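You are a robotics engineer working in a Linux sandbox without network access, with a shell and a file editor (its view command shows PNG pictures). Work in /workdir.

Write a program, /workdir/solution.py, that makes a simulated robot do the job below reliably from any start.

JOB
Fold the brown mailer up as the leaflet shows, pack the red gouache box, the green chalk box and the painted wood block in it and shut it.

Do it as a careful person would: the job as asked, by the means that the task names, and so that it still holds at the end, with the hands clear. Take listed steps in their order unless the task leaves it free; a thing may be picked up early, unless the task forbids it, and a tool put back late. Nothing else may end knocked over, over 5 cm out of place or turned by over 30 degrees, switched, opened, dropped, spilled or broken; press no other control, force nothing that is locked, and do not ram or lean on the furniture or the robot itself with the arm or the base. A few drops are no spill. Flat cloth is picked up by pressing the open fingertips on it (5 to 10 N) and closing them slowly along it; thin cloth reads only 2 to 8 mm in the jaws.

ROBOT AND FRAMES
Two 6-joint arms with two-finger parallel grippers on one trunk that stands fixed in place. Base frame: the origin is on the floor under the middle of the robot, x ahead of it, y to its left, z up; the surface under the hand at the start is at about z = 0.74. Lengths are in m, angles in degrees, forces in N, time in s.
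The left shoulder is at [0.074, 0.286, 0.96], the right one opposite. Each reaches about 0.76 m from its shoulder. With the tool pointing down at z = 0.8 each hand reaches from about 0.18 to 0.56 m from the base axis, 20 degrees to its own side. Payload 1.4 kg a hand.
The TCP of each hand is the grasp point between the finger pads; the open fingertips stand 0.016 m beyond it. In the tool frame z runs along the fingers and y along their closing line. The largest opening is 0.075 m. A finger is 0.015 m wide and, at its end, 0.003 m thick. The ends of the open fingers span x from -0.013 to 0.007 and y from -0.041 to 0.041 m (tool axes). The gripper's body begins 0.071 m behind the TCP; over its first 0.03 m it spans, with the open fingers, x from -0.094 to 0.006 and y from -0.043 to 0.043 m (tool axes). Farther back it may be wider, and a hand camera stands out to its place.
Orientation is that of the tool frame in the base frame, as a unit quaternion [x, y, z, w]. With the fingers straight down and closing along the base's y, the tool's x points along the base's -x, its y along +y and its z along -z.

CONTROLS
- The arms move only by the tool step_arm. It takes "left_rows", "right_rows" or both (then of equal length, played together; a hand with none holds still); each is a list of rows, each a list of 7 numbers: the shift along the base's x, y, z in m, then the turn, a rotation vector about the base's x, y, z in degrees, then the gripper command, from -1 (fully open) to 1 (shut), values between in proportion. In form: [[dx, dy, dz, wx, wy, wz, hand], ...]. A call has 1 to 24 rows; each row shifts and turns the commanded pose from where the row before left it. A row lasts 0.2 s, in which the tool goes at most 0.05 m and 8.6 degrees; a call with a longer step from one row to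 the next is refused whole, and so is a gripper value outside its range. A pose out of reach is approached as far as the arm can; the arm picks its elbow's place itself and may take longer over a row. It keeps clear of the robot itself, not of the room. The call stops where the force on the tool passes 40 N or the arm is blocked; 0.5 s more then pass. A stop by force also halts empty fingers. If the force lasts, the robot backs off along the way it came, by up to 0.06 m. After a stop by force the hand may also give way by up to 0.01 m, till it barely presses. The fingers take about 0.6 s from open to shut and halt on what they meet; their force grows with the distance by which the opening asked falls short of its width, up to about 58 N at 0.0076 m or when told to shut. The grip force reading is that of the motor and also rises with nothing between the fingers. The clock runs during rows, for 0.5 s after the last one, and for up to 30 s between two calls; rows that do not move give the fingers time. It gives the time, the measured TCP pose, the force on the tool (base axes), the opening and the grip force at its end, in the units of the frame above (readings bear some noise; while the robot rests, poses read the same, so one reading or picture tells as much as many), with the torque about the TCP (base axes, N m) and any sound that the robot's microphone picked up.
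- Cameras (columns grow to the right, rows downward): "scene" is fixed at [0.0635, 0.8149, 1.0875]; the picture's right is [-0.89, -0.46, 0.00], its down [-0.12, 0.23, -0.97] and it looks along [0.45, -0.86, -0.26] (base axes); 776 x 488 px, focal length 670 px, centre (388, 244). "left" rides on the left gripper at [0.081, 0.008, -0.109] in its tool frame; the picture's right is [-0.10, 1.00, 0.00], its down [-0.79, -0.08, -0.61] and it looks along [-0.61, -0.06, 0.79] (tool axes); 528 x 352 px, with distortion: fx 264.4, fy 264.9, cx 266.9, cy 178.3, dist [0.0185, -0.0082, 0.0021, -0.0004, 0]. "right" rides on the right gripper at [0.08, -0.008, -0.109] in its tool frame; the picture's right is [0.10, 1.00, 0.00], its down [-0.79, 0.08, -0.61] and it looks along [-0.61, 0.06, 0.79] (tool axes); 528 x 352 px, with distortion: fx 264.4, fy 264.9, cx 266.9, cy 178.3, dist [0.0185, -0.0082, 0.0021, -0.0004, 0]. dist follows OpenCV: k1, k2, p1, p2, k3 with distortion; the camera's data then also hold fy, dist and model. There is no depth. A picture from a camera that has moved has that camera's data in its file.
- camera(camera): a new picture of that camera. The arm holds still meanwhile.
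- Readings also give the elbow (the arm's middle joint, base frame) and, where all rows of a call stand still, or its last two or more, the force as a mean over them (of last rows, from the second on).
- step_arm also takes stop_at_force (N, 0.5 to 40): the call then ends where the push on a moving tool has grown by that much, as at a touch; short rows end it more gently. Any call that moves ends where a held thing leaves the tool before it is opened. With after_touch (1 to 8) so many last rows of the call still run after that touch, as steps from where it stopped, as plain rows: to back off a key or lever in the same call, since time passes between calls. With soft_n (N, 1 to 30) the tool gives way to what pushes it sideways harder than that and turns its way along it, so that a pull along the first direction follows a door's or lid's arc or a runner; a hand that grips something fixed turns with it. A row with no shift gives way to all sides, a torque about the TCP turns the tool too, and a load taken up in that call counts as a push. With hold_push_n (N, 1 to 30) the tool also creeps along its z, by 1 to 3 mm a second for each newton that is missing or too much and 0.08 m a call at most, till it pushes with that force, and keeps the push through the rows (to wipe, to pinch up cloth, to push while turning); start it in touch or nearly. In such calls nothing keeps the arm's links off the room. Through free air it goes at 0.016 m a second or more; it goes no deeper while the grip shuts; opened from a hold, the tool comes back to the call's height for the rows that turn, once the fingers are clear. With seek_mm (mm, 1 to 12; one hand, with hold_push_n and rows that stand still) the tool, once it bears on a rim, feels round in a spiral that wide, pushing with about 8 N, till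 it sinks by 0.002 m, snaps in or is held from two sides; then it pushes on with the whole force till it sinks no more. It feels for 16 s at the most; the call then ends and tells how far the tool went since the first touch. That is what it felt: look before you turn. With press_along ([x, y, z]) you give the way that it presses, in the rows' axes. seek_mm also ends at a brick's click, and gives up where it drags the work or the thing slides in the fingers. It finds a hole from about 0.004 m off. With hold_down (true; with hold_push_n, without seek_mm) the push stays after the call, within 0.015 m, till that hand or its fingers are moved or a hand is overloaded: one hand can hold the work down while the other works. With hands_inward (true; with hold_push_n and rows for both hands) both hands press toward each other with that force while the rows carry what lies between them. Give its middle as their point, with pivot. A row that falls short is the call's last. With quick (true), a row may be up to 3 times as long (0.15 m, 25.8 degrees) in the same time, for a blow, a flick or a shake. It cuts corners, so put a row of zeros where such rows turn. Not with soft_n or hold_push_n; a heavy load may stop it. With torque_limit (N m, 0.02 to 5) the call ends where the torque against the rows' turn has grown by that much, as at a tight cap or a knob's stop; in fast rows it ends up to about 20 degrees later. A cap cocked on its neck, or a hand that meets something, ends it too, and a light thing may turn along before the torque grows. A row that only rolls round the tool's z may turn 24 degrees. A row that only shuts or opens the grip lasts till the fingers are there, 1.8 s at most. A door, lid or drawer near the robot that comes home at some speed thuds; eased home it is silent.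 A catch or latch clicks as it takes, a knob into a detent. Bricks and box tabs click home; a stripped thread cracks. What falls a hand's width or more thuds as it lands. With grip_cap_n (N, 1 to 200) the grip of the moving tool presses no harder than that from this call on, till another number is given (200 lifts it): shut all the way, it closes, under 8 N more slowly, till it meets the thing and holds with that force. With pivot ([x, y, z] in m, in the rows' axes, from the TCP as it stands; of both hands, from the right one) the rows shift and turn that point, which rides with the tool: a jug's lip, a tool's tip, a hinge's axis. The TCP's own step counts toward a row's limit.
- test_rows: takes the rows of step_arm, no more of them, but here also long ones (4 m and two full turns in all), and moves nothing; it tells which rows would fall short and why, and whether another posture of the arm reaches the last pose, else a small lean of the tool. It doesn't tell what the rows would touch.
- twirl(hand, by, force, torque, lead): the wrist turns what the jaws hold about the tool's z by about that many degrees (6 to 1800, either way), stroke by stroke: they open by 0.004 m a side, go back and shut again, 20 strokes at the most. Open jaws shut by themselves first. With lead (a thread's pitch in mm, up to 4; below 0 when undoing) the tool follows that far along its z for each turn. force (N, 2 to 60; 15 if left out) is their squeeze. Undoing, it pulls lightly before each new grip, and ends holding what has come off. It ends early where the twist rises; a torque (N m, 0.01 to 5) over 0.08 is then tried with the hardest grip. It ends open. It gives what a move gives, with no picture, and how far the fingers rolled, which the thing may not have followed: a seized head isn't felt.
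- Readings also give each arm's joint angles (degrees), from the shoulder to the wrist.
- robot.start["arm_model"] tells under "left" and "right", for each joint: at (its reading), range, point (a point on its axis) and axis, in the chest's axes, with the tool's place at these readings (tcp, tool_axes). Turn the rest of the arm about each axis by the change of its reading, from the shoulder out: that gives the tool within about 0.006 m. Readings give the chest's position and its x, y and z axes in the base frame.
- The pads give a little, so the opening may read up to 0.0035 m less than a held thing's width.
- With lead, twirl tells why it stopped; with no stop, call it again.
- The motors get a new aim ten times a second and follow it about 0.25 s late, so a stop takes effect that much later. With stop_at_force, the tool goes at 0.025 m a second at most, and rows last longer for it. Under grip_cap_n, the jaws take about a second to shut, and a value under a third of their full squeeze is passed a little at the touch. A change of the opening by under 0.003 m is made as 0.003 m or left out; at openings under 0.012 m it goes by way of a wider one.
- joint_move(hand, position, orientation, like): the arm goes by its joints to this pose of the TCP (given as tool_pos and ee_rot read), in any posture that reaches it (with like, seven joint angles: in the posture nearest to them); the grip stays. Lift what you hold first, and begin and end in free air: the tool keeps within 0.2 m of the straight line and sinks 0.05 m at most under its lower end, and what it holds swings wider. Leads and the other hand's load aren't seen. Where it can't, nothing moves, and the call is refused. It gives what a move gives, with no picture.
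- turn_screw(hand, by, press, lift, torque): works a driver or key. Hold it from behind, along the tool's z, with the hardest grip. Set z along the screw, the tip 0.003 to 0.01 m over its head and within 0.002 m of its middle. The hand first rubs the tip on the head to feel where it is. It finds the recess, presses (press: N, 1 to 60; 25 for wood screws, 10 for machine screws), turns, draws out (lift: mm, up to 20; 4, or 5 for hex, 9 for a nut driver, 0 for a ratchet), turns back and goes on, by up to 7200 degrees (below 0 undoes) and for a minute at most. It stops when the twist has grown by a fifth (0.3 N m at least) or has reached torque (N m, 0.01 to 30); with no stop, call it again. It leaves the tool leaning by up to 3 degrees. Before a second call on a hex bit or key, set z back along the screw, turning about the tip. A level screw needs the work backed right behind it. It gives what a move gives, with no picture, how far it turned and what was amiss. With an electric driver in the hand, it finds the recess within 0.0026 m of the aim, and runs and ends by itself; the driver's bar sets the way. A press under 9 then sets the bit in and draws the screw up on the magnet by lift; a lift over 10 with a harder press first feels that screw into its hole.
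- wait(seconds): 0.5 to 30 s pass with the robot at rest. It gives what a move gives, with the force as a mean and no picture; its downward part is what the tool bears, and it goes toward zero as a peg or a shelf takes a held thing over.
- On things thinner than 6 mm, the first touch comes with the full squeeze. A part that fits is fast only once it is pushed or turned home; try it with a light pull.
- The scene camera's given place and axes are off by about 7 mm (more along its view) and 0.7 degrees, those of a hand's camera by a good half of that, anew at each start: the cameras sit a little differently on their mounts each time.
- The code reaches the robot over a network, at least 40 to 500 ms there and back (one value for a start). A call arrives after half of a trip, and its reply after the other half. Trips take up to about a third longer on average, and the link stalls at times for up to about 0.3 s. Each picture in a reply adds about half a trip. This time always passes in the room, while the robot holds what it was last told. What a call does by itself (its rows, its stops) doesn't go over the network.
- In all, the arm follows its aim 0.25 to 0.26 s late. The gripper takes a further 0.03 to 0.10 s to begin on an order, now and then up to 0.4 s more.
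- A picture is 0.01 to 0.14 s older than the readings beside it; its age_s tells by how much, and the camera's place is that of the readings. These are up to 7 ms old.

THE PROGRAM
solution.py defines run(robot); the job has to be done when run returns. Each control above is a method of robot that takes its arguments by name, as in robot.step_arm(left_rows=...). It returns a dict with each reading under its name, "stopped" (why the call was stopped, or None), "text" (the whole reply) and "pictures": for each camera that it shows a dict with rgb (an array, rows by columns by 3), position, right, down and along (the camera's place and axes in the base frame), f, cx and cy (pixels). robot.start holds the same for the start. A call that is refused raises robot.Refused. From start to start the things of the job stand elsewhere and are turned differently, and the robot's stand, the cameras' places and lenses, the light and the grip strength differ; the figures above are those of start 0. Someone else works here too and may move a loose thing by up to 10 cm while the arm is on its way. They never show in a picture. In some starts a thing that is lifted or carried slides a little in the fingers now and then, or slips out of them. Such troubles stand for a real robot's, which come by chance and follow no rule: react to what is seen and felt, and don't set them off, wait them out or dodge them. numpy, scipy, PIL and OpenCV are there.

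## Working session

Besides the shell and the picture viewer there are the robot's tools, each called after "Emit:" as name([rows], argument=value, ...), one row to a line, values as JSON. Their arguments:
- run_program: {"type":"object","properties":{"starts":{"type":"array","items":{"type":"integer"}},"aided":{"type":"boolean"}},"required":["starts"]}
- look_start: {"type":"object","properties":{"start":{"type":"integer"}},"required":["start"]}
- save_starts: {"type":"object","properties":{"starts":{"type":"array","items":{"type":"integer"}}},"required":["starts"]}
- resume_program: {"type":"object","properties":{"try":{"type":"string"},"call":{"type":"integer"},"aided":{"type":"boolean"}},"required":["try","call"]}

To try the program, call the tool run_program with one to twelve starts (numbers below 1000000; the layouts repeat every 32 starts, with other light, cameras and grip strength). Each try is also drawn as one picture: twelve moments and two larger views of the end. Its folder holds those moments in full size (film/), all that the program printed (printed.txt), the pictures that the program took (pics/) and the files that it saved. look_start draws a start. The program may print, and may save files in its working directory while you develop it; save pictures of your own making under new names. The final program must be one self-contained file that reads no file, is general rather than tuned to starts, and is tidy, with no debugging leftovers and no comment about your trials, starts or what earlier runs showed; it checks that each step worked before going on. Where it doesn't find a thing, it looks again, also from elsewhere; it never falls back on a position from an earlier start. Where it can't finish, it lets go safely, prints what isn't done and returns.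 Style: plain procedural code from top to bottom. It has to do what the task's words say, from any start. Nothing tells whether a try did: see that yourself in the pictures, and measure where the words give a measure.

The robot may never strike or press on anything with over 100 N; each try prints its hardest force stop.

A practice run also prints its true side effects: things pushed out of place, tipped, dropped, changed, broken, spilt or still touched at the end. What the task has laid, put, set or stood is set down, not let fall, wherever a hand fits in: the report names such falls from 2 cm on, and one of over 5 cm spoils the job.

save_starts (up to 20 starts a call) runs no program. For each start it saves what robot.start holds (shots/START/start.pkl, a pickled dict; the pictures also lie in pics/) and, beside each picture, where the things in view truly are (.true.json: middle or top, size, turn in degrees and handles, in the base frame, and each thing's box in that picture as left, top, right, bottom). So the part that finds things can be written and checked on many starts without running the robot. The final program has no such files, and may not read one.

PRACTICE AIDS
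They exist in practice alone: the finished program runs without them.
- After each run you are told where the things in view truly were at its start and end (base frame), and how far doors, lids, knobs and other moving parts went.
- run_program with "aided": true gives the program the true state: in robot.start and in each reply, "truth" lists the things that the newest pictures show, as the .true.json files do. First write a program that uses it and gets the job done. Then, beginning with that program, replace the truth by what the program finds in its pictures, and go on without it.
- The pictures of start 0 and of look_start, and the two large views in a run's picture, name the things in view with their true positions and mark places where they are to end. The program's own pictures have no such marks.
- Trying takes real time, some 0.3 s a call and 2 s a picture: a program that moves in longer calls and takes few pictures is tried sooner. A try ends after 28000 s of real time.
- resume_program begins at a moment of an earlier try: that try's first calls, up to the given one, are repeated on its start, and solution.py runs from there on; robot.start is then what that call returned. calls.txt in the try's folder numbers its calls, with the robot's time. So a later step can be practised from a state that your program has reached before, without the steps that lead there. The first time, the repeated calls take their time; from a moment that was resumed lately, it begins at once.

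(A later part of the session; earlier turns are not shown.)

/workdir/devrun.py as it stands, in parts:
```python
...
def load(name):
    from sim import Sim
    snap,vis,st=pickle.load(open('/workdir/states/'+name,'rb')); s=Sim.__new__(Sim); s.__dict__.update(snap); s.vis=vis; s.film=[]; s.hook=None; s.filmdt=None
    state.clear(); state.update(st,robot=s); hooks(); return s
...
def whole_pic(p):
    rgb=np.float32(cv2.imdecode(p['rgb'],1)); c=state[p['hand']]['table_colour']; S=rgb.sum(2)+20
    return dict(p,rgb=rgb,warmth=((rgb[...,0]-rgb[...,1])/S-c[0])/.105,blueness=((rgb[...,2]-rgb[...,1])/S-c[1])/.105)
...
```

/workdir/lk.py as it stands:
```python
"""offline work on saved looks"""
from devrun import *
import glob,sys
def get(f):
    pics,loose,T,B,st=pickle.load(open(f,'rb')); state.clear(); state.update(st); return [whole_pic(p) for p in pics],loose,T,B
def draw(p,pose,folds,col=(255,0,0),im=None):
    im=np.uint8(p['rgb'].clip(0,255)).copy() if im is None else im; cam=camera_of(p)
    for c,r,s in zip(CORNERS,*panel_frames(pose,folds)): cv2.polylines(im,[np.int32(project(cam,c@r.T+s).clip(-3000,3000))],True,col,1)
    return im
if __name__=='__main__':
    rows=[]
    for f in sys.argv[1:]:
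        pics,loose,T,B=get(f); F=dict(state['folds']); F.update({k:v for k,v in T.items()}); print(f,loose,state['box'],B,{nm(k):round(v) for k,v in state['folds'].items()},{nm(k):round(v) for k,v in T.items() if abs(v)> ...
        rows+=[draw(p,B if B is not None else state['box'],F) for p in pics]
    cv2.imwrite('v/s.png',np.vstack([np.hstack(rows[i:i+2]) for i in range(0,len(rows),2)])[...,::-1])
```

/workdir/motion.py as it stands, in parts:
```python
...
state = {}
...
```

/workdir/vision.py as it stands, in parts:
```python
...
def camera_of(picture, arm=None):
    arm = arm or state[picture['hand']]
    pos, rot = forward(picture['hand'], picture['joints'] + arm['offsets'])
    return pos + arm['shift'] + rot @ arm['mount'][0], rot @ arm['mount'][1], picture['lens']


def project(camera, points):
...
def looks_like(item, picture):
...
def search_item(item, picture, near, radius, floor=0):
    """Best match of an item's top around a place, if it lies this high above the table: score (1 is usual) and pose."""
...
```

```bash
cd /workdir; W=130 ./seg 062 18 side-1 | grep -v -E " (press|hold) "; W=130 ./seg 062 21 side-1 | grep -v -E " (press|hold) " | head -60
```

```text
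== side-1
258 577 look   box(2,-1,1)
         agree 693/1 front 91/? back 89/? err[-1.7  1.3 -0.6] 
260 586 front  r e(-3,2,-4) w1 F(0,2,6) g3 B=89
262 591 centred r e(2,-1,0) w1 F(0,0,-2) g9 box(1,-3,0)
268 596 look   box(1,-2,1)
         agree 677/1 front 91/? back 89/? err[-1.4  2.2 -1.2] 
272 615 top    r e(-2,-12,-7) w3 F(-1,2,-1) g60 rI=4 box(4,-1,2)
280 627 look   box(2,-1,1)
         agree 651/1 outer+1 -5/? inner+1 16/? err[-2.1  1.3 -0.7] 
283 644 in     r e(-1,1,-2) w1 F(0,0,2) g58
284 645 level  r e(1,-3,3) w1 F(0,1,-4) g61 rfe=86
285 648 rolled r e(-4,-38,15) w8 F(-8,-2,7) g47 rbe=129
287 652 crest  r e(-3,3,-8) w2 F(2,-2,10) g0 rbe=68 |0.1 -1.4 -|
289 659 left   l e(0,5,-1) w2 F(2,-1,0) g0 r e(0,0,0) w0 F(2,-1,0) g0 rfe=77 rbe=72 box(4,-7,1)
295 666 look   box(2,-1,0)
         agree 623/1 outer+1 -6/0 inner+1 -14/? err[-1.9  1.  -0.4] 
299 684 top    r e(-1,-2,-4) w0 F(-2,4,0) g60 rI=67 rt=13 box(6,1,3)
307 697 look   rI=32 box(3,-1,1)
         agree 640/1 outer+1 -3/? inner+1 6/32 err[-2.5  0.8 -1. ]  WRONG inner+1
309 706 front  r e(-1,0,-4) w1 F(0,2,6) g3 rt=0
311 711 centred r e(5,0,0) w1 F(0,0,-1) g10 box(1,-3,0)
317 716 look   box(2,-2,1)
         agree 659/1 outer+1 1/? inner+1 -4/32 err[-1.8  1.7 -0.8]  WRONG inner+1
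320 732 in     r e(-8,1,-7) w2 F(-1,1,1) g58 rfe=80
321 733 level  r e(-1,-2,0) w0 F(0,0,-3) g61 rfe=87
322 735 rolled r e(-2,-3,0) w1 F(-1,1,1) g48 rbe=66
324 740 crest  r e(-7,4,-9) w2 F(0,-1,12) g0 rbe=70 rI=59 |0.0 -0.1 59.2|
326 747 left   l e(1,8,-2) w2 F(2,0,-1) g0 r e(1,-3,-1) w0 F(2,0,0) g0 rfe=78 rbe=72 box(4,-8,2)
Traceback (most recent call last):
  File "/workdir/devrun.py", line 82, in guarded
    try: f()
         ~^^
  File "solution.py", line 3, in <lambda>
    def run(robot): guarded(robot,lambda:whole(tries=3))
                                         ~~~~~^^^^^^^^^
  File "/workdir/devrun.py", line 167, in whole
    print('==',name); EXACT[:]=[1]*name.startswith('side'); SCENE[:]=[1]*(name[:4] in('tuck','wing','shut')); persist(what,*job,tr
                                                                                                              ~~~~~~~^^^^^^^^^^^^^
  File "/workdir/steps.py", line 75, in persist
    raise Trouble(what)
motion.Trouble: locking the right side
MARK failed call 326 real 1015
== side-1
258 514 look  
         agree 784/1 front 91/? back 90/? err[-1.3  2.  -0.6] 
261 529 top    r e(16,-68,3) w15 F(-3,2,1) g60 rfe=91 box(4,0,3)
264 539 top    r e(18,-69,3) w15 F(-2,1,1) g60 rfe=93
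267 550 top    r e(18,-69,3) w15 F(-3,1,0) g60
269 557 top    r e(-6,-41,4) w8 F(-2,0,1) g60
Trying again: the edge of a flap could not be lifted
282 574 look   box(2,-3,1)
         agree 776/1 outer+1 -4/? inner+1 10/? err[-1.6  2.5 -0.6] 
284 582 front  l e(-4,3,-3) w1 F(0,1,6) g3
286 588 centred l e(-2,3,-3) w0 F(0,0,-2) g3 box(6,-3,1)
292 592 look   box(2,-3,0)
         agree 784/1 outer+1 -4/0 inner+1 9/? err[-1.8  2.5 -0.3] 
295 607 in     r e(-3,-1,-2) w1 F(-1,0,2) g58
296 609 level  r e(-1,-1,-2) w1 F(1,0,-2) g61
297 610 rolled r e(-3,-5,-2) w1 F(-1,1,0) g48 rbe=68
299 615 crest  r e(-9,4,-9) w3 F(-2,0,17) g0 rbe=70 rfe=85 |0.0 -0.0 -|
301 622 left   l e(0,5,-3) w1 F(2,-1,0) g0 r e(-4,1,-5) w1 F(1,-1,0) g0 rfe=79 box(3,-7,1)
307 627 look   box(1,-2,1)
         agree 756/1 outer+1 -5/? inner+1 -21/? err[-1.1  2.  -1. ] 
310 642 top    r e(16,-66,2) w15 F(-2,2,1) g60 rfe=91 box(3,-2,2)
314 655 top    r e(0,-10,-6) w2 F(-2,2,-1) g60 rI=15 box(5,0,3)
322 666 look   box(2,-3,0)
         agree 760/1 outer+1 -4/0 inner+1 -10/? err[-1.9  2.7 -0.3] 
324 674 front  r e(-1,-1,-3) w1 F(1,1,7) g3
326 680 centred r e(-2,1,-2) w1 F(1,0,-2) g0 box(4,-4,0)
332 684 look   box(2,-3,1)
         agree 758/1 outer+1 -5/? inner+1 -8/15 err[-1.6  2.6 -0.8]  WRONG inner+1
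335 699 in     r e(-4,-1,-3) w1 F(-3,2,4) g58 rt=16 rI=37 rO=90 rbe=90
336 701 level  r e(0,-6,4) w1 F(-1,1,0) g61 rt=32 rI=42 box(5,-1,3)
337 703 rolled r e(1,-10,3) w1 F(-1,1,2) g48 rI=46 rt=76 box(8,1,5)
339 708 crest  r e(5,-12,6) w4 F(-6,1,15) g20 rI=83 rt=83 |90.3 83.3 82.6|
340 711 crest  r e(0,-17,-7) w3 F(-2,0,22) g25 rI=85 |90.3 81.8 84.7|
341 713 STOP stopped in row 6 (right hand): the held thing left the tool; the comma rI=93 rt=77 tilt1
342 715 crest  r e(-1,-13,-2) w3 F(2,-7,23) g18 |89.2 77.1 93.4| tilt1
343 716 crest  r e(-1,-12,-5) w4 F(-6,7,26) g16 rI=98 rt=73 |90.4 73.4 98.1|
344 719 crest  r e(-1,-11,-7) w3 F(-5,5,28) g22 rbe=93 rfe=93 |90.4 72.8 98.9|
345 721 crest  r e(-1,-6,-6) w2 F(-2,6,27) g22 rI=100 |90.4 71.9 100.5|
346 722 crest  r e(0,-5,-2) w2 F(4,-4,12) g9 rI=107 rbe=90 rfe=90 |89.9 73.6 106.6| tilt1
347 726 crest  r e(-5,-9,-10) w3 F(-3,3,28) g13 rI=86 rt=94 |90.4 94.1 86.3| [heard: click, click]
349 734 left   l e(0,9,-6) w3 F(3,0,0) g0 r e(-11,3,-11) w2 F(1,-1,-1) g0 box(9,-4,5)
Traceback (most recent call last):
  File "/workdir/devrun.py", line 82, in guarded
    try: f()
         ~^^
  File "solution.py", line 3, in <lambda>
    def run(robot): guarded(robot,lambda:whole(tries=3))
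                                         ~~~~~^^^^^^^^^
  File "/workdir/devrun.py", line 167, in whole
    print('==',name); EXACT[:]=[1]*name.startswith('side'); SCENE[:]=[1]*(name[:4] in('tuck','wing','shut')); persist(what,*job,tr
                                                                                                              ~~~~~~~^^^^^^^^^^^^^
  File "/workdir/steps.py", line 75, in persist
    raise Trouble(what)
motion.Trouble: locking the right side
MARK failed call 349 real 1019
```

```bash
cd /workdir; W=135 ./seg 062 20 side+1 | grep -v -E " (press|hold) " | head -50; W=135 ./seg 062 24 side+1 | grep -v -E " (press|hold) " | head -60
```

```text
== side+1
203 485 look  
         agree 781/1 front 77/? back 83/? err[-1.7  1.   0.9] 
207 505 top    l e(-1,-13,-8) w3 F(-2,1,0) g60 box(3,-4,-1)
215 518 look   box(2,-2,0)
         agree 757/1 outer-1 0/0 inner-1 -3/? err[-1.8  1.7  0.4] 
219 539 top    l e(0,-14,-8) w3 F(-2,2,0) g60 lI=7
227 552 look  
         agree 764/1 outer-1 0/0 inner-1 3/7 err[-1.6  1.7  0.2] 
231 572 top    l e(-3,0,-5) w1 F(-2,5,2) g60 lI=64 lt=13 box(3,-3,-1)
239 586 look   lI=31 lt=0 box(1,-2,-1)
         agree 767/1 outer-1 -1/-0 inner-1 31/31 err[-1.2  1.9  0.7] 
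242 603 in     l e(-2,-2,-2) w1 F(-1,2,2) g58 lt=8 lI=52 lO=88 lfe=89
243 605 level  l e(1,-6,4) w2 F(-2,1,-1) g62 lt=11 lI=64 lO=92 lfe=96 lbe=98
245 610 drag   r e(1,4,1) w1 F(-2,3,5) g28 lI=66 rfe=98 lbe=91 box(3,-1,-1)
247 615 stroke r e(5,2,5) w2 F(-2,1,19) g3 rbe=92 rfe=91 B=90
248 617 rolled l e(0,-6,0) w1 F(-3,1,1) g48 lI=117 lO=90
250 622 crest  l e(6,-1,3) w2 F(-1,-2,16) g8 lI=123 lt=57 lfe=90 |90.4 56.8 122.7|
251 626 crest  l e(0,-5,-5) w0 F(-3,0,26) g13 lI=100 lt=80 |90.4 79.8 100.5| [heard: click, click]
253 634 left   l e(0,0,-3) w0 F(0,0,-2) g0 r e(-3,1,-2) w1 F(3,-1,0) g11 rfe=83 lI=98 rbe=88 box(-5,-3,1)
Traceback (most recent call last):
  File "/workdir/devrun.py", line 82, in guarded
    try: f()
         ~^^
  File "solution.py", line 3, in <lambda>
    def run(robot): guarded(robot,lambda:whole(tries=3))
                                         ~~~~~^^^^^^^^^
  File "/workdir/devrun.py", line 167, in whole
    print('==',name); EXACT[:]=[1]*name.startswith('side'); SCENE[:]=[1]*(name[:4] in('tuck','wing','shut')); persist(what,*job,tries=t
                                                                                                              ~~~~~~~^^^^^^^^^^^^^^^^^^
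  File "/workdir/steps.py", line 75, in persist
    raise Trouble(what)
motion.Trouble: locking the left side
MARK failed call 253 real 844
== side+1
196 447 look  
         agree 764/1 front 77/? back 83/? err[ 0.9 -0.4  0.8] 
199 464 top    l e(4,-39,0) w8 F(-2,-1,0) g60 box(-1,-3,0)
203 478 top    l e(-5,-14,-7) w3 F(-1,3,0) g60 lI=6
211 491 look   box(-1,1,0)
         agree 772/1 outer-1 1/0 inner-1 1/6 err[ 1.3 -1.1 -0. ] 
215 510 top    l e(-8,-1,-4) w1 F(-1,4,2) g60 lI=65 lt=13 box(-1,-1,0)
223 523 look   lI=30 lt=0 box(-2,1,0)
         agree 763/1 outer-1 -0/-0 inner-1 30/30 err[ 2.  -0.9 -0. ] 
226 540 in     l e(-3,-2,3) w1 F(-1,1,2) g58 lt=7 lI=49 lO=89 lfe=89
227 542 level  l e(-2,-5,5) w2 F(0,1,-1) g62 lt=11 lI=64 lO=92 lfe=96 lbe=100
229 546 drag   r e(2,3,0) w0 F(-1,1,5) g28 lI=67 rfe=98 lbe=91 F=91
231 551 stroke r e(7,1,4) w2 F(-5,1,19) g2 rbe=92 rfe=90 lfe=94 lW=-1 B=91 box(0,1,-1)
232 553 rolled l e(-5,-6,2) w1 F(-2,1,2) g48 lI=117
233 556 STOP stopped in row 10 (left hand): the held thing left the tool; the comma lI=127 lt=35 lfe=90 lW=-3
235 560 crest  l e(2,-1,5) w2 F(-4,-1,19) g8 lI=123 lt=57 |90.4 56.6 122.9| box(2,1,-2)
236 564 crest  l e(-4,-2,-2) w1 F(-6,2,32) g14 lI=114 lt=66 |90.3 65.7 114.1|
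237 566 crest  l e(-3,-5,2) w2 F(-1,-5,27) g16 lI=105 lO=90 lt=71 |89.5 70.6 105.4|
238 568 crest  l e(-3,-1,-1) w1 F(-11,7,29) g9 lI=110 |90.0 69.6 110.4|
239 570 crest  l e(-4,1,-2) w1 F(-6,5,33) g15 |90.0 69.6 110.4|
240 571 STOP stopped in row 2 (left hand): the force on the tool passed its limit a lI=115 lt=65 rfe=92 box(4,-3,-1)
241 574 STOP stopped in row 8 (left hand): the force on the tool passed its limit a lI=111 lt=69
Trying again: a move was cut short: stopped in row 8 (left hand): the force on the tool passed its limit at 43 N (the readings are from
248 588 regain l e(-2,1,-3) w1 F(-2,-1,-1) g31 lt=39 lI=73 lO=51 rbe=89 lfe=88 box(-2,-7,3)
249 589 regain r e(-4,1,-3) w2 F(-2,-1,-1) g18
255 595 look   Lid=0 box(-2,1,0)
         agree 781/1 outer-1 49/51 inner-1 85/73 err[ 2.2 -1.  -0. ] 
257 607 gather l e(-3,2,-5) w1 F(0,1,-2) g67 lO=82
258 608 level  l e(-3,-1,-2) w1 F(-1,1,-2) g61 lfe=89 tilt1
260 613 drag   r e(0,3,0) w1 F(-4,2,7) g28 lO=64 box(1,-9,0)
262 618 stroke r e(6,4,4) w3 F(-3,3,20) g3 rbe=94 lO=69 rfe=95 B=90 box(2,-4,1)
263 620 rolled l e(-4,-6,0) w2 F(-2,1,2) g48 lI=94 lO=86
265 626 crest  l e(-2,-5,2) w2 F(-3,-1,16) g9 lO=90 lI=110 lt=70 |90.0 70.4 109.6|
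266 629 crest  l e(-7,-7,-5) w3 F(-4,2,30) g13 lI=91 lt=90 |90.4 89.6 90.8| [heard: click, click]
268 637 left   l e(-5,3,-4) w1 F(3,-1,0) g0 r e(2,8,-2) w2 F(-2,0,-1) g14 rfe=88 rbe=89 box(-2,-6,1)
Traceback (most recent call last):
  File "/workdir/devrun.py", line 82, in guarded
    try: f()
         ~^^
  File "solution.py", line 3, in <lambda>
    def run(robot): guarded(robot,lambda:whole(tries=3))
                                         ~~~~~^^^^^^^^^
  File "/workdir/devrun.py", line 167, in whole
    print('==',name); EXACT[:]=[1]*name.startswith('side'); SCENE[:]=[1]*(name[:4] in('tuck','wing','shut')); persist(what,*job,tries=t
                                                                                                              ~~~~~~~^^^^^^^^^^^^^^^^^^
  File "/workdir/steps.py", line 75, in persist
    raise Trouble(what)
motion.Trouble: locking the left side
MARK failed call 268 real 888
```

```bash
cd /workdir; ls runs/062_start18/*.pics | tr '\n' ' '; python3 lk.py runs/062_start18/look317.pics
```

```text
runs/062_start18/item048.pics runs/062_start18/look095.pics runs/062_start18/look120.pics runs/062_start18/look132.pics runs/062_start18/look143.pics runs/062_start18/look176.pics runs/062_start18/look206.pics runs/062_start18/look212.pics runs/062_start18/look224.pics runs/062_start18/look252.pics runs/062_start18/look258.pics runs/062_start18/look268.pics runs/062_start18/look280.pics runs/062_start18/look295.pics runs/062_start18/look307.pics runs/062_start18/look317.pics runs/062_start18/look317.pics [('outer', 1), ('inner', 1)] [386.   0. -90.] [387.  -3. -90.] {'front': 91, 'back': 89, 'tuck': 8, 'back ear-1': 90, 'front ear-1': 90, 'back ear+1': 85, 'front ear+1': 84, 'outer-1': 90, 'inner-1': 90, 'top-1': 90, 'outer+1': -3, 'inner+1':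 32, 'top+1': 30} {'top-1': 85, 'front ear-1': 90, 'front ear+1': 77, 'outer-1': 90, 'inner-1': 94, 'inner+1': 32, 'back ear-1': 90, 'back ear+1': 72, 'tuck': 8}
```

```bash
cd /workdir; for n in 12 17; do ./seg 062 $n tuck | grep -E "swept|dwelt|free|clamp"; done; for n in 12 17; do W=140 ./seg 062 $n wing+1 shut | grep -v -E "look|==|MARK|front"; done; cat > in1.py <<'E'
from devrun import *
import glob
ims=[]
for f in sorted(glob.glob('runs/062_start*/in*.pics')):
    p,item,t,st=pickle.load(open(f,'rb')); state.clear(); state.update(st); p=whole_pic(p)
    fl={'red':3,'gre':20,'pai':36}[item[:3]]
    print(f[5:-5],item[:3],' '.join('%s %.2f'%(i[:3],search_item(i,p,state['box'],45,fl)[0]) for i in ITEMS))
    if item[0]=='g' and len(ims)<6:
        c=project(camera_of(p),np.array([*t[:2],776.])).astype(int); s=np.s_[max(c[1]-60,0):max(c[1]-60,0)+120,c[0]-80:c[0]+80]
        ims.append(np.vstack([np.uint8(p['rgb'][s]),np.uint8(255*np.dstack([looks_like(item,p)[s]]*3))]))
cv2.imwrite('v/s.png',np.hstack(ims)[...,::-1])
E
python3 in1.py
```

```text
359 779 clamp  r e(-2,-1,-3) w0 F(2,1,2) g3 box(2,3,-4)
361 786 swept  l e(-6,6,-16) w4 F(-2,2,3) g0 T=130 box(1,5,-4)
362 788 dwelt  l e(-4,6,-15) w3 F(0,1,3) g0
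364 793 free   l e(-1,1,-2) w0 F(-3,-1,-1) g0 T=72
344 736 clamp  r e(-4,0,-8) w1 F(-1,2,3) g3 rW=2 box(-4,3,-3)
346 743 swept  l e(-5,5,-12) w3 F(-1,1,3) g0 T=133 Lid=1
347 745 dwelt  l e(-3,6,-12) w3 F(0,1,3) g0
349 750 free   l e(0,3,-3) w0 F(-3,-1,-1) g0 T=73
375 812 sweep  l e(8,8,-3) w2 F(4,3,-1) g0 lW=20 box(0,1,0) tilt1
376 815 sweep  l e(-2,4,-6) w2 F(-2,2,0) g57 lW=122
379 821 pinch  l e(3,4,-4) w1 F(-3,6,2) g6 lW=172 box(2,-1,-2)
381 830 left   l e(-2,1,-1) w1 F(0,0,-2) g0 r e(-1,2,0) w0 F(1,-1,-1) g8 lW=98
         agree 1146/1 wing-1 108/98 err[-1.7  0.7  0.1] 
392 849 sweep  r e(10,7,-4) w3 F(4,3,-2) g0 rW=19 Lid=5 box(0,-1,-1) tilt1
393 851 sweep  r e(1,5,-6) w2 F(-3,3,2) g58 rW=124 Lid=1
396 858 pinch  r e(5,5,-5) w2 F(-3,6,3) g6 rW=172 box(2,0,1)
398 867 left   l e(5,0,0) w1 F(0,-1,-2) g16 r e(-1,3,-2) w1 F(0,1,-2) g0 rW=98 Lid=-1
         agree 1140/1 wing+1 90/98 err[-2.  -0.3  0. ] 
         agree 1148/1 lid -0/-1 tuck 68/71 err[-2.1  0.1 -0.1] 
414 887 V      r e(-9,4,-7) w3 F(1,1,4) g46 T=115 Lid=25 box(-6,0,-2)
415 890 L46    r e(-2,2,-3) w1 F(-1,1,3) g42 Lid=42 box(-1,0,-2)
416 893 L70 70 r e(3,3,0) w1 F(1,-1,3) g39 Lid=66 box(6,-3,-3) margin0
417 896 open   r e(-14,6,-14) w4 F(2,0,2) g64 T=95 Lid=84 box(1,-4,-5)
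418 898 down   r e(-6,4,-7) w2 F(-2,0,10) g75 T=88 Lid=91
420 911 free   r e(2,0,-1) w1 F(-3,0,0) g0
         agree 1049/1 lid 96/91 tuck 114/88 err[-1.8 -0.4 -0.1]  WRONG tuck
360 769 sweep  l e(7,7,-3) w2 F(3,4,-1) g0 lW=19 tilt1 margin3
361 771 sweep  l e(-1,4,-4) w1 F(0,2,2) g58 lW=119
364 776 pinch  l e(2,4,-3) w1 F(-3,3,2) g6 lW=172
366 784 left   l e(-4,1,-3) w1 F(1,1,-2) g0 r e(-1,0,-2) w1 F(-1,-1,-2) g12 lW=97 box(-2,-1,-2)
         agree 1045/1 wing-1 90/97 err[ 3.7 -0.6  0.2] 
377 802 sweep  r e(6,7,-5) w3 F(3,3,-2) g0 rW=25 tilt1
378 804 sweep  r e(-1,4,-4) w1 F(-1,3,2) g58 rW=119
381 811 pinch  r e(5,3,-3) w1 F(-2,4,1) g6 rW=172 box(-2,2,1)
383 818 left   l e(-1,5,-4) w1 F(-1,1,-2) g12 r e(-3,2,-2) w1 F(1,1,-1) g0 rW=98
         agree 1070/1 wing+1 102/98 err[ 2.6 -0.8  0.5] 
394 837 centred l e(2,2,-2) w1 F(-1,-1,-2) g16 box(0,3,1)
         agree 1106/1 wing+1 108/98 err[ 3.  -0.3 -0. ] 
         agree 1107/1 lid 0/-0 tuck 71/73 err[ 2.5 -0.1  0.1] 
410 856 V      r e(-12,3,-6) w3 F(0,2,5) g42 T=115 Lid=28 box(-11,-1,-2) margin5
411 858 L46    r e(-3,2,-2) w1 F(-1,0,4) g38 Lid=45 box(-4,0,-2)
412 862 STOP stopped in row 12 (right hand): the held thing left the tool; the comm T=107 Lid=72 box(9,-2,-3) margin0
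413 864 L70 72 r e(3,5,-2) w2 F(-1,1,2) g36 T=105
414 866 open   r e(-17,5,-16) w5 F(1,0,1) g64 T=92 Lid=88 box(5,-2,-5)
415 868 down   r e(-7,2,-5) w1 F(-2,3,11) g75 T=88 Lid=91
417 882 free   r e(2,0,1) w1 F(-2,-1,0) g0
424 887 regain l e(-1,0,-3) w0 F(2,0,0) g75
425 888 regain r e(-1,1,-2) w1 F(2,0,1) g75
         agree 1055/1 lid 96/92 tuck 85/88 err[ 2.6 -1.4  0.1] 
062_start12/in320 red red 0.97 gre 0.14 pai 0.13
062_start12/in334 gre red 0.36 gre 0.58 pai 0.03
062_start12/in349 pai red 0.18 gre 0.09 pai 1.04
062_start13/in321 red red 0.98 gre 0.12 pai 0.12
062_start13/in337 gre red 0.07 gre 0.59 pai 0.02
062_start13/in351 pai red 0.10 gre 0.28 pai 1.07
062_start14/in319 red red 0.96 gre 0.14 pai 0.15
062_start14/in333 gre red 0.31 gre 0.45 pai 0.04
062_start16/in343 red red 0.95 gre 0.13 pai 0.13
062_start16/in357 gre red 0.32 gre 0.35 pai 0.05
062_start17/in304 red red 0.98 gre 0.13 pai 0.14
062_start17/in318 gre red 0.40 gre 0.49 pai 0.04
062_start17/in334 pai red 0.24 gre 0.20 pai 1.05
062_start19/in308 red red 0.97 gre 0.14 pai 0.13
062_start19/in323 gre red 0.48 gre 0.40 pai 0.03
062_start22/in359 red red 0.94 gre 0.13 pai 0.12
062_start22/in377 gre red 0.43 gre 0.45 pai 0.01
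```

```bash
cd /workdir && wc -l motion.py vision.py steps.py devrun.py
```

```text
  249 motion.py
  408 vision.py
  841 steps.py
  176 devrun.py
 1674 total
```

```bash
cd /workdir && cat motion.py
```

```text
import itertools
import re
import numpy as np
from scipy.spatial.transform import Rotation

HANDS = {1: 'left', -1: 'right'}       # a hand is named by the sign of y on its side
TABLE = 740.0
FINGER_TIP = 16.0
OPEN = 75.0
LIMITS = np.array([[-148, 173], [-88, 118], [2, 175], [-88, 88], [2, 178], [-118, 118.0]])
STIFFNESS = np.array([80, 80, 80, 10, 10, 10.0])
FRICTION_LAG = np.array([0.42, 0, 1.12, 1.45, 1.25, 1.1])       # degrees; the shoulder's grows with the arm's reach
FLANGE = np.array([[0, 0, 1.0], [0, 1, 0], [-1, 0, 0]])
PALM = np.array([6, 0, -87.0])
DOWN = np.diag([-1.0, 1, -1])
state = {}


def note(tag, hand=None): pass


class Trouble(Exception):
    pass


def sin(angle):
    return np.sin(np.radians(angle))


def cos(angle):
    return np.cos(np.radians(angle))


def rot_x(angle):
    c, s = cos(angle), sin(angle)
    return np.array([[1, 0, 0], [0, c, -s], [0, s, c]])


def rot_y(angle):
    c, s = cos(angle), sin(angle)
    return np.array([[c, 0, s], [0, 1, 0], [-s, 0, c]])


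def rot_z(angle):
    c, s = cos(angle), sin(angle)
    return np.array([[c, -s, 0], [s, c, 0], [0, 0, 1]])


def turn_vector(rot):
    return Rotation.from_matrix(rot).as_rotvec(degrees=True)


def turn_matrix(vector):
    return Rotation.from_rotvec(vector, degrees=True).as_matrix()


def wrap(angle, period=360):
    return (angle + period / 2) % period - period / 2


def forward(hand, q):
    rot = rot_z(-hand * q[0])
    pos = np.array([60, 300 * hand, 960.0]) + rot @ [20, 0, 0]
    rot = rot @ rot_y(q[1])
    pos = pos + rot @ [0, 0, 264]
    rot = rot @ rot_y(q[2] - 90)
    pos = pos + rot @ [245, 0, 60]
    rot = rot @ rot_y(q[3])
    pos = pos + rot @ [74, 0, 0]
    rot = rot @ rot_z(hand * (q[4] - 90)) @ rot_x(-hand * q[5])
    return pos + rot @ [166.3, 0, -44], rot @ FLANGE


def room_in_joints(q):
    return min((q - LIMITS[:, 0]).min(), (LIMITS[:, 1] - q).min())


def inverse(hand, pos, rot):
    wrist = pos - 166.3 * rot[:, 2] - 44 * rot[:, 0] - [60, 300 * hand, 960]
    azimuth = np.degrees(np.arctan2(wrist[1], wrist[0]))
    m = rot_z(-azimuth) @ rot @ FLANGE.T
    pitch, yaw, roll = np.degrees([np.arctan2(-m[2, 0], m[0, 0]), np.arcsin(m[1, 0]), np.arctan2(-m[1, 2], m[1, 1])])
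    out, up = np.hypot(wrist[0], wrist[1]) - 20 - 74 * cos(pitch), wrist[2] + 74 * sin(pitch)
    span, forearm = np.hypot(out, up), np.hypot(245, 60)
    rise = np.arctan2(up, out) + np.arccos(min(1, (264 ** 2 + span ** 2 - forearm ** 2) / (528 * span)))
    dip = np.degrees(np.arctan2(60, 245) - np.arctan2(up - 264 * np.sin(rise), out - 264 * np.cos(rise)))
    rise = np.degrees(rise)
    q = np.array([-hand * azimuth, 90 - rise, dip + rise, pitch - dip, 90 + hand * yaw, -hand * roll])
    return q, min(room_in_joints(q), 264 + forearm - span)


def tip_of(hand, q):
    pos, rot = forward(hand, q)
    return pos + FINGER_TIP * rot[:, 2], rot


def reading(hand, name):
    return np.array(state['reply'][HANDS[hand] + '_' + name])


def read_pose(hand):
    return 1000 * reading(hand, 'tool_pos'), Rotation.from_quat(reading(hand, 'ee_rot')).as_matrix()


def read_joints(hand):
    return inverse(hand, *read_pose(hand))[0]


def true_tip(hand, q):
    at, rot = tip_of(hand, q + state[hand]['offsets'])
    return at + state[hand]['shift'], rot


def read_tip(hand):
    return true_tip(hand, read_joints(hand))


def read_gap(hand):
    return 1000 * float(reading(hand, 'finger_gap'))


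def start_from_readings(hand):
    arm = state[hand]
    at, rot = read_tip(hand)
    gap = arm['aim']['gap'] if 'aim' in arm else read_gap(hand)
    arm.update(command=(*read_pose(hand), gap), joints=read_joints(hand), heading=np.zeros(6))
    arm['aim'] = dict(at=at, rot=rot, gap=gap, push=np.zeros(3), contact=np.zeros(3))


def path(hand, keys):
    points = [state[hand]['aim']]
    for key in keys:
        first = points[-1]
        last = {name: np.asarray(key.get(name, first[name]), float) for name in first}
        turn = turn_vector(last['rot'] @ first['rot'].T)
        rows = int(np.ceil(max(np.linalg.norm(last['at'] - first['at']) / key.get('step', 35), np.linalg.norm(turn) / 7,
                               abs(last['gap'] - first['gap']) / 25, key.get('rows', 1))))
        for t in np.arange(1, rows + 1) / rows:
            point = {name: first[name] + t * (last[name] - first[name]) for name in ('at', 'gap', 'push', 'contact')}
            points.append(dict(point, rot=turn_matrix(t * turn) @ first['rot']))
    return points[1:]


def joints_for(hand, at, rot):
    """Joint angles that put the fingertips at a place. Where a joint's range ends, the tool is tilted a little."""
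    outward = (at - [60, 300 * hand, 0]) * [1, 1, 0]
    outward /= np.linalg.norm(outward)
    for axis, tilt in itertools.product([np.cross(outward, [0, 0, 1]), np.array([0, 0, 1]), outward], sorted(range(-15, 16), key=abs)):
        tilted = turn_matrix(tilt * axis) @ rot
        q, margin = inverse(hand, at - FINGER_TIP * tilted[:, 2], tilted)
        margin = min(margin, room_in_joints(q - state[hand]['offsets']) - 2)
        if margin > 0:
            state['margin'] = min(state.get('margin', 99), margin - abs(tilt))
            return q
    raise Trouble('a place is out of reach of the %s arm %s %s %s' % (HANDS[hand], at.round(), q.round(), margin))


def command_for(hand, point):
    arm = state[hand]
    q = joints_for(hand, point['at'] - arm['shift'], point['rot'])
    contacts = np.array([at + rot @ point['contact'] for at, rot in (tip_of(hand, q + 0.01 * axis) for axis in np.eye(7, 6))])
    levers = (contacts[:6] - contacts[6]) / np.radians(0.01) / 1000
    q = q - arm['offsets']
    arm['heading'] = np.clip(arm['heading'] + (q - arm['joints']) / 0.25, -1, 1)
    arm['joints'], arm['aim'] = q, point
    reach = np.linalg.norm((point['at'] - 126 * point['rot'][:, 2])[:2] - [60, 300 * hand])
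    lead = (FRICTION_LAG + [0, (reach - 50) / 210, 0, 0, 0, 0]) * arm['heading'] + np.degrees(levers @ point['push'] / STIFFNESS)
    return forward(hand, np.clip(q + lead, *(LIMITS + [0.3, -0.3]).T))


def rows_through(poses):
    """Rows that take each hand through its commanded poses, and for each row the number of the pose that it heads for."""
    rows, targets = {hand: [] for hand in poses}, []
    for i in range(1, max(map(len, poses.values()))):
        steps = {}
        for hand, p in poses.items():
            a, b = p[min(i - 1, len(p) - 1)], p[min(i, len(p) - 1)]
            steps[hand] = (b[0] - a[0]) / 1000, turn_vector(b[1] @ a[1].T), np.clip(1 - 2 * b[2] / OPEN, -1, 1)
        parts = int(max(max(np.linalg.norm(shift) / 0.049, np.linalg.norm(turn) / 8.5) for shift, turn, _ in steps.values())) + 1
        targets += [i] * parts
        for hand, (shift, turn, grip) in steps.items():
            rows[hand] += [np.r_[shift / parts, turn / parts, grip].tolist()] * parts
    return rows, targets


def play(poses, options):
    """Gives the number of the pose at which the robot stopped, or None."""
    rows, targets = rows_through(poses)
    for first in range(0, len(targets), 24):
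        reply = state['robot'].step_arm(**{HANDS[hand] + '_rows': rows[hand][first:first + 24] for hand in rows}, **options)
        state['reply'] = reply
        state['clicks'] = state.get('clicks', 0) + reply['text'].count('click')
        if reply['stopped'] or 'out of reach' in reply['text']:
            row = re.search(r'row (\d+)', reply['text'])
            return targets[first + (int(row[1]) - 1 if row else 0)]


def between(first, last, count):
    turn = turn_vector(last[1] @ first[1].T)
    return [(first[0] + t * (last[0] - first[0]), turn_matrix(t * turn) @ first[1], last[2]) for t in np.linspace(0, 1, count + 1)]


def move_both(keys, **options):
    """A cap on the grip slows the fingers, so it is lifted unless they hold something.
    After a stop the robot takes its measured poses as commanded ones, so both hands go on from there."""
    if not any(state[hand]['aim']['gap'] == 0 and read_gap(hand) > 1.5 for hand in keys):
        options.setdefault('grip_cap_n', 200)
    poses = {hand: [state[hand]['command']] + [(*command_for(hand, point), point['gap']) for point in path(hand, keys[hand])] for hand in keys}
    for hand in keys:
        state[hand]['command'] = poses[hand][-1]
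    for attempt in range(4):
        stop = play(poses, options)
        if stop is None:
            return
        reason = state['reply']['text'].split('\n')[-1]
        note('STOP ' + reason[:70])
        state['adrift'] = True
        if not state['reply']['stopped'] or (attempt and 'left the tool' not in reason):
            break
        rest = {hand: poses.get(hand, [])[stop:] or [state[hand]['command']] for hand in HANDS}
        poses = {hand: between(read_pose(hand), rest[hand][0], 4) + rest[hand][1:] for hand in HANDS}
    for hand in HANDS:
        start_from_readings(hand)
    raise Trouble('a move was cut short: ' + reason)


def regain_command():
    """After a stop the commanded poses are known only roughly. In free air, a move by the joints sets them anew."""
    if state.pop('adrift', False):
        for hand in HANDS:
            pos, rot, _ = state[hand]['command']
            try:
                state['reply'] = state['robot'].joint_move(hand=HANDS[hand], position=(pos / 1000).tolist(), orientation=Rotation.from_matrix(rot).as_quat().tolist(),
                                                           like=reading(hand, 'joint angles').tolist())
            except state['robot'].Refused:
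                state['adrift'] = True
            note('regain', hand)


def move(hand, *keys, **options):
    move_both({hand: keys}, **options)


def shut(hand, force):
    move(hand, dict(gap=0), dict(rows=3), grip_cap_n=force)


def pause(seconds):
    state['reply'] = state['robot'].wait(seconds=seconds)
```

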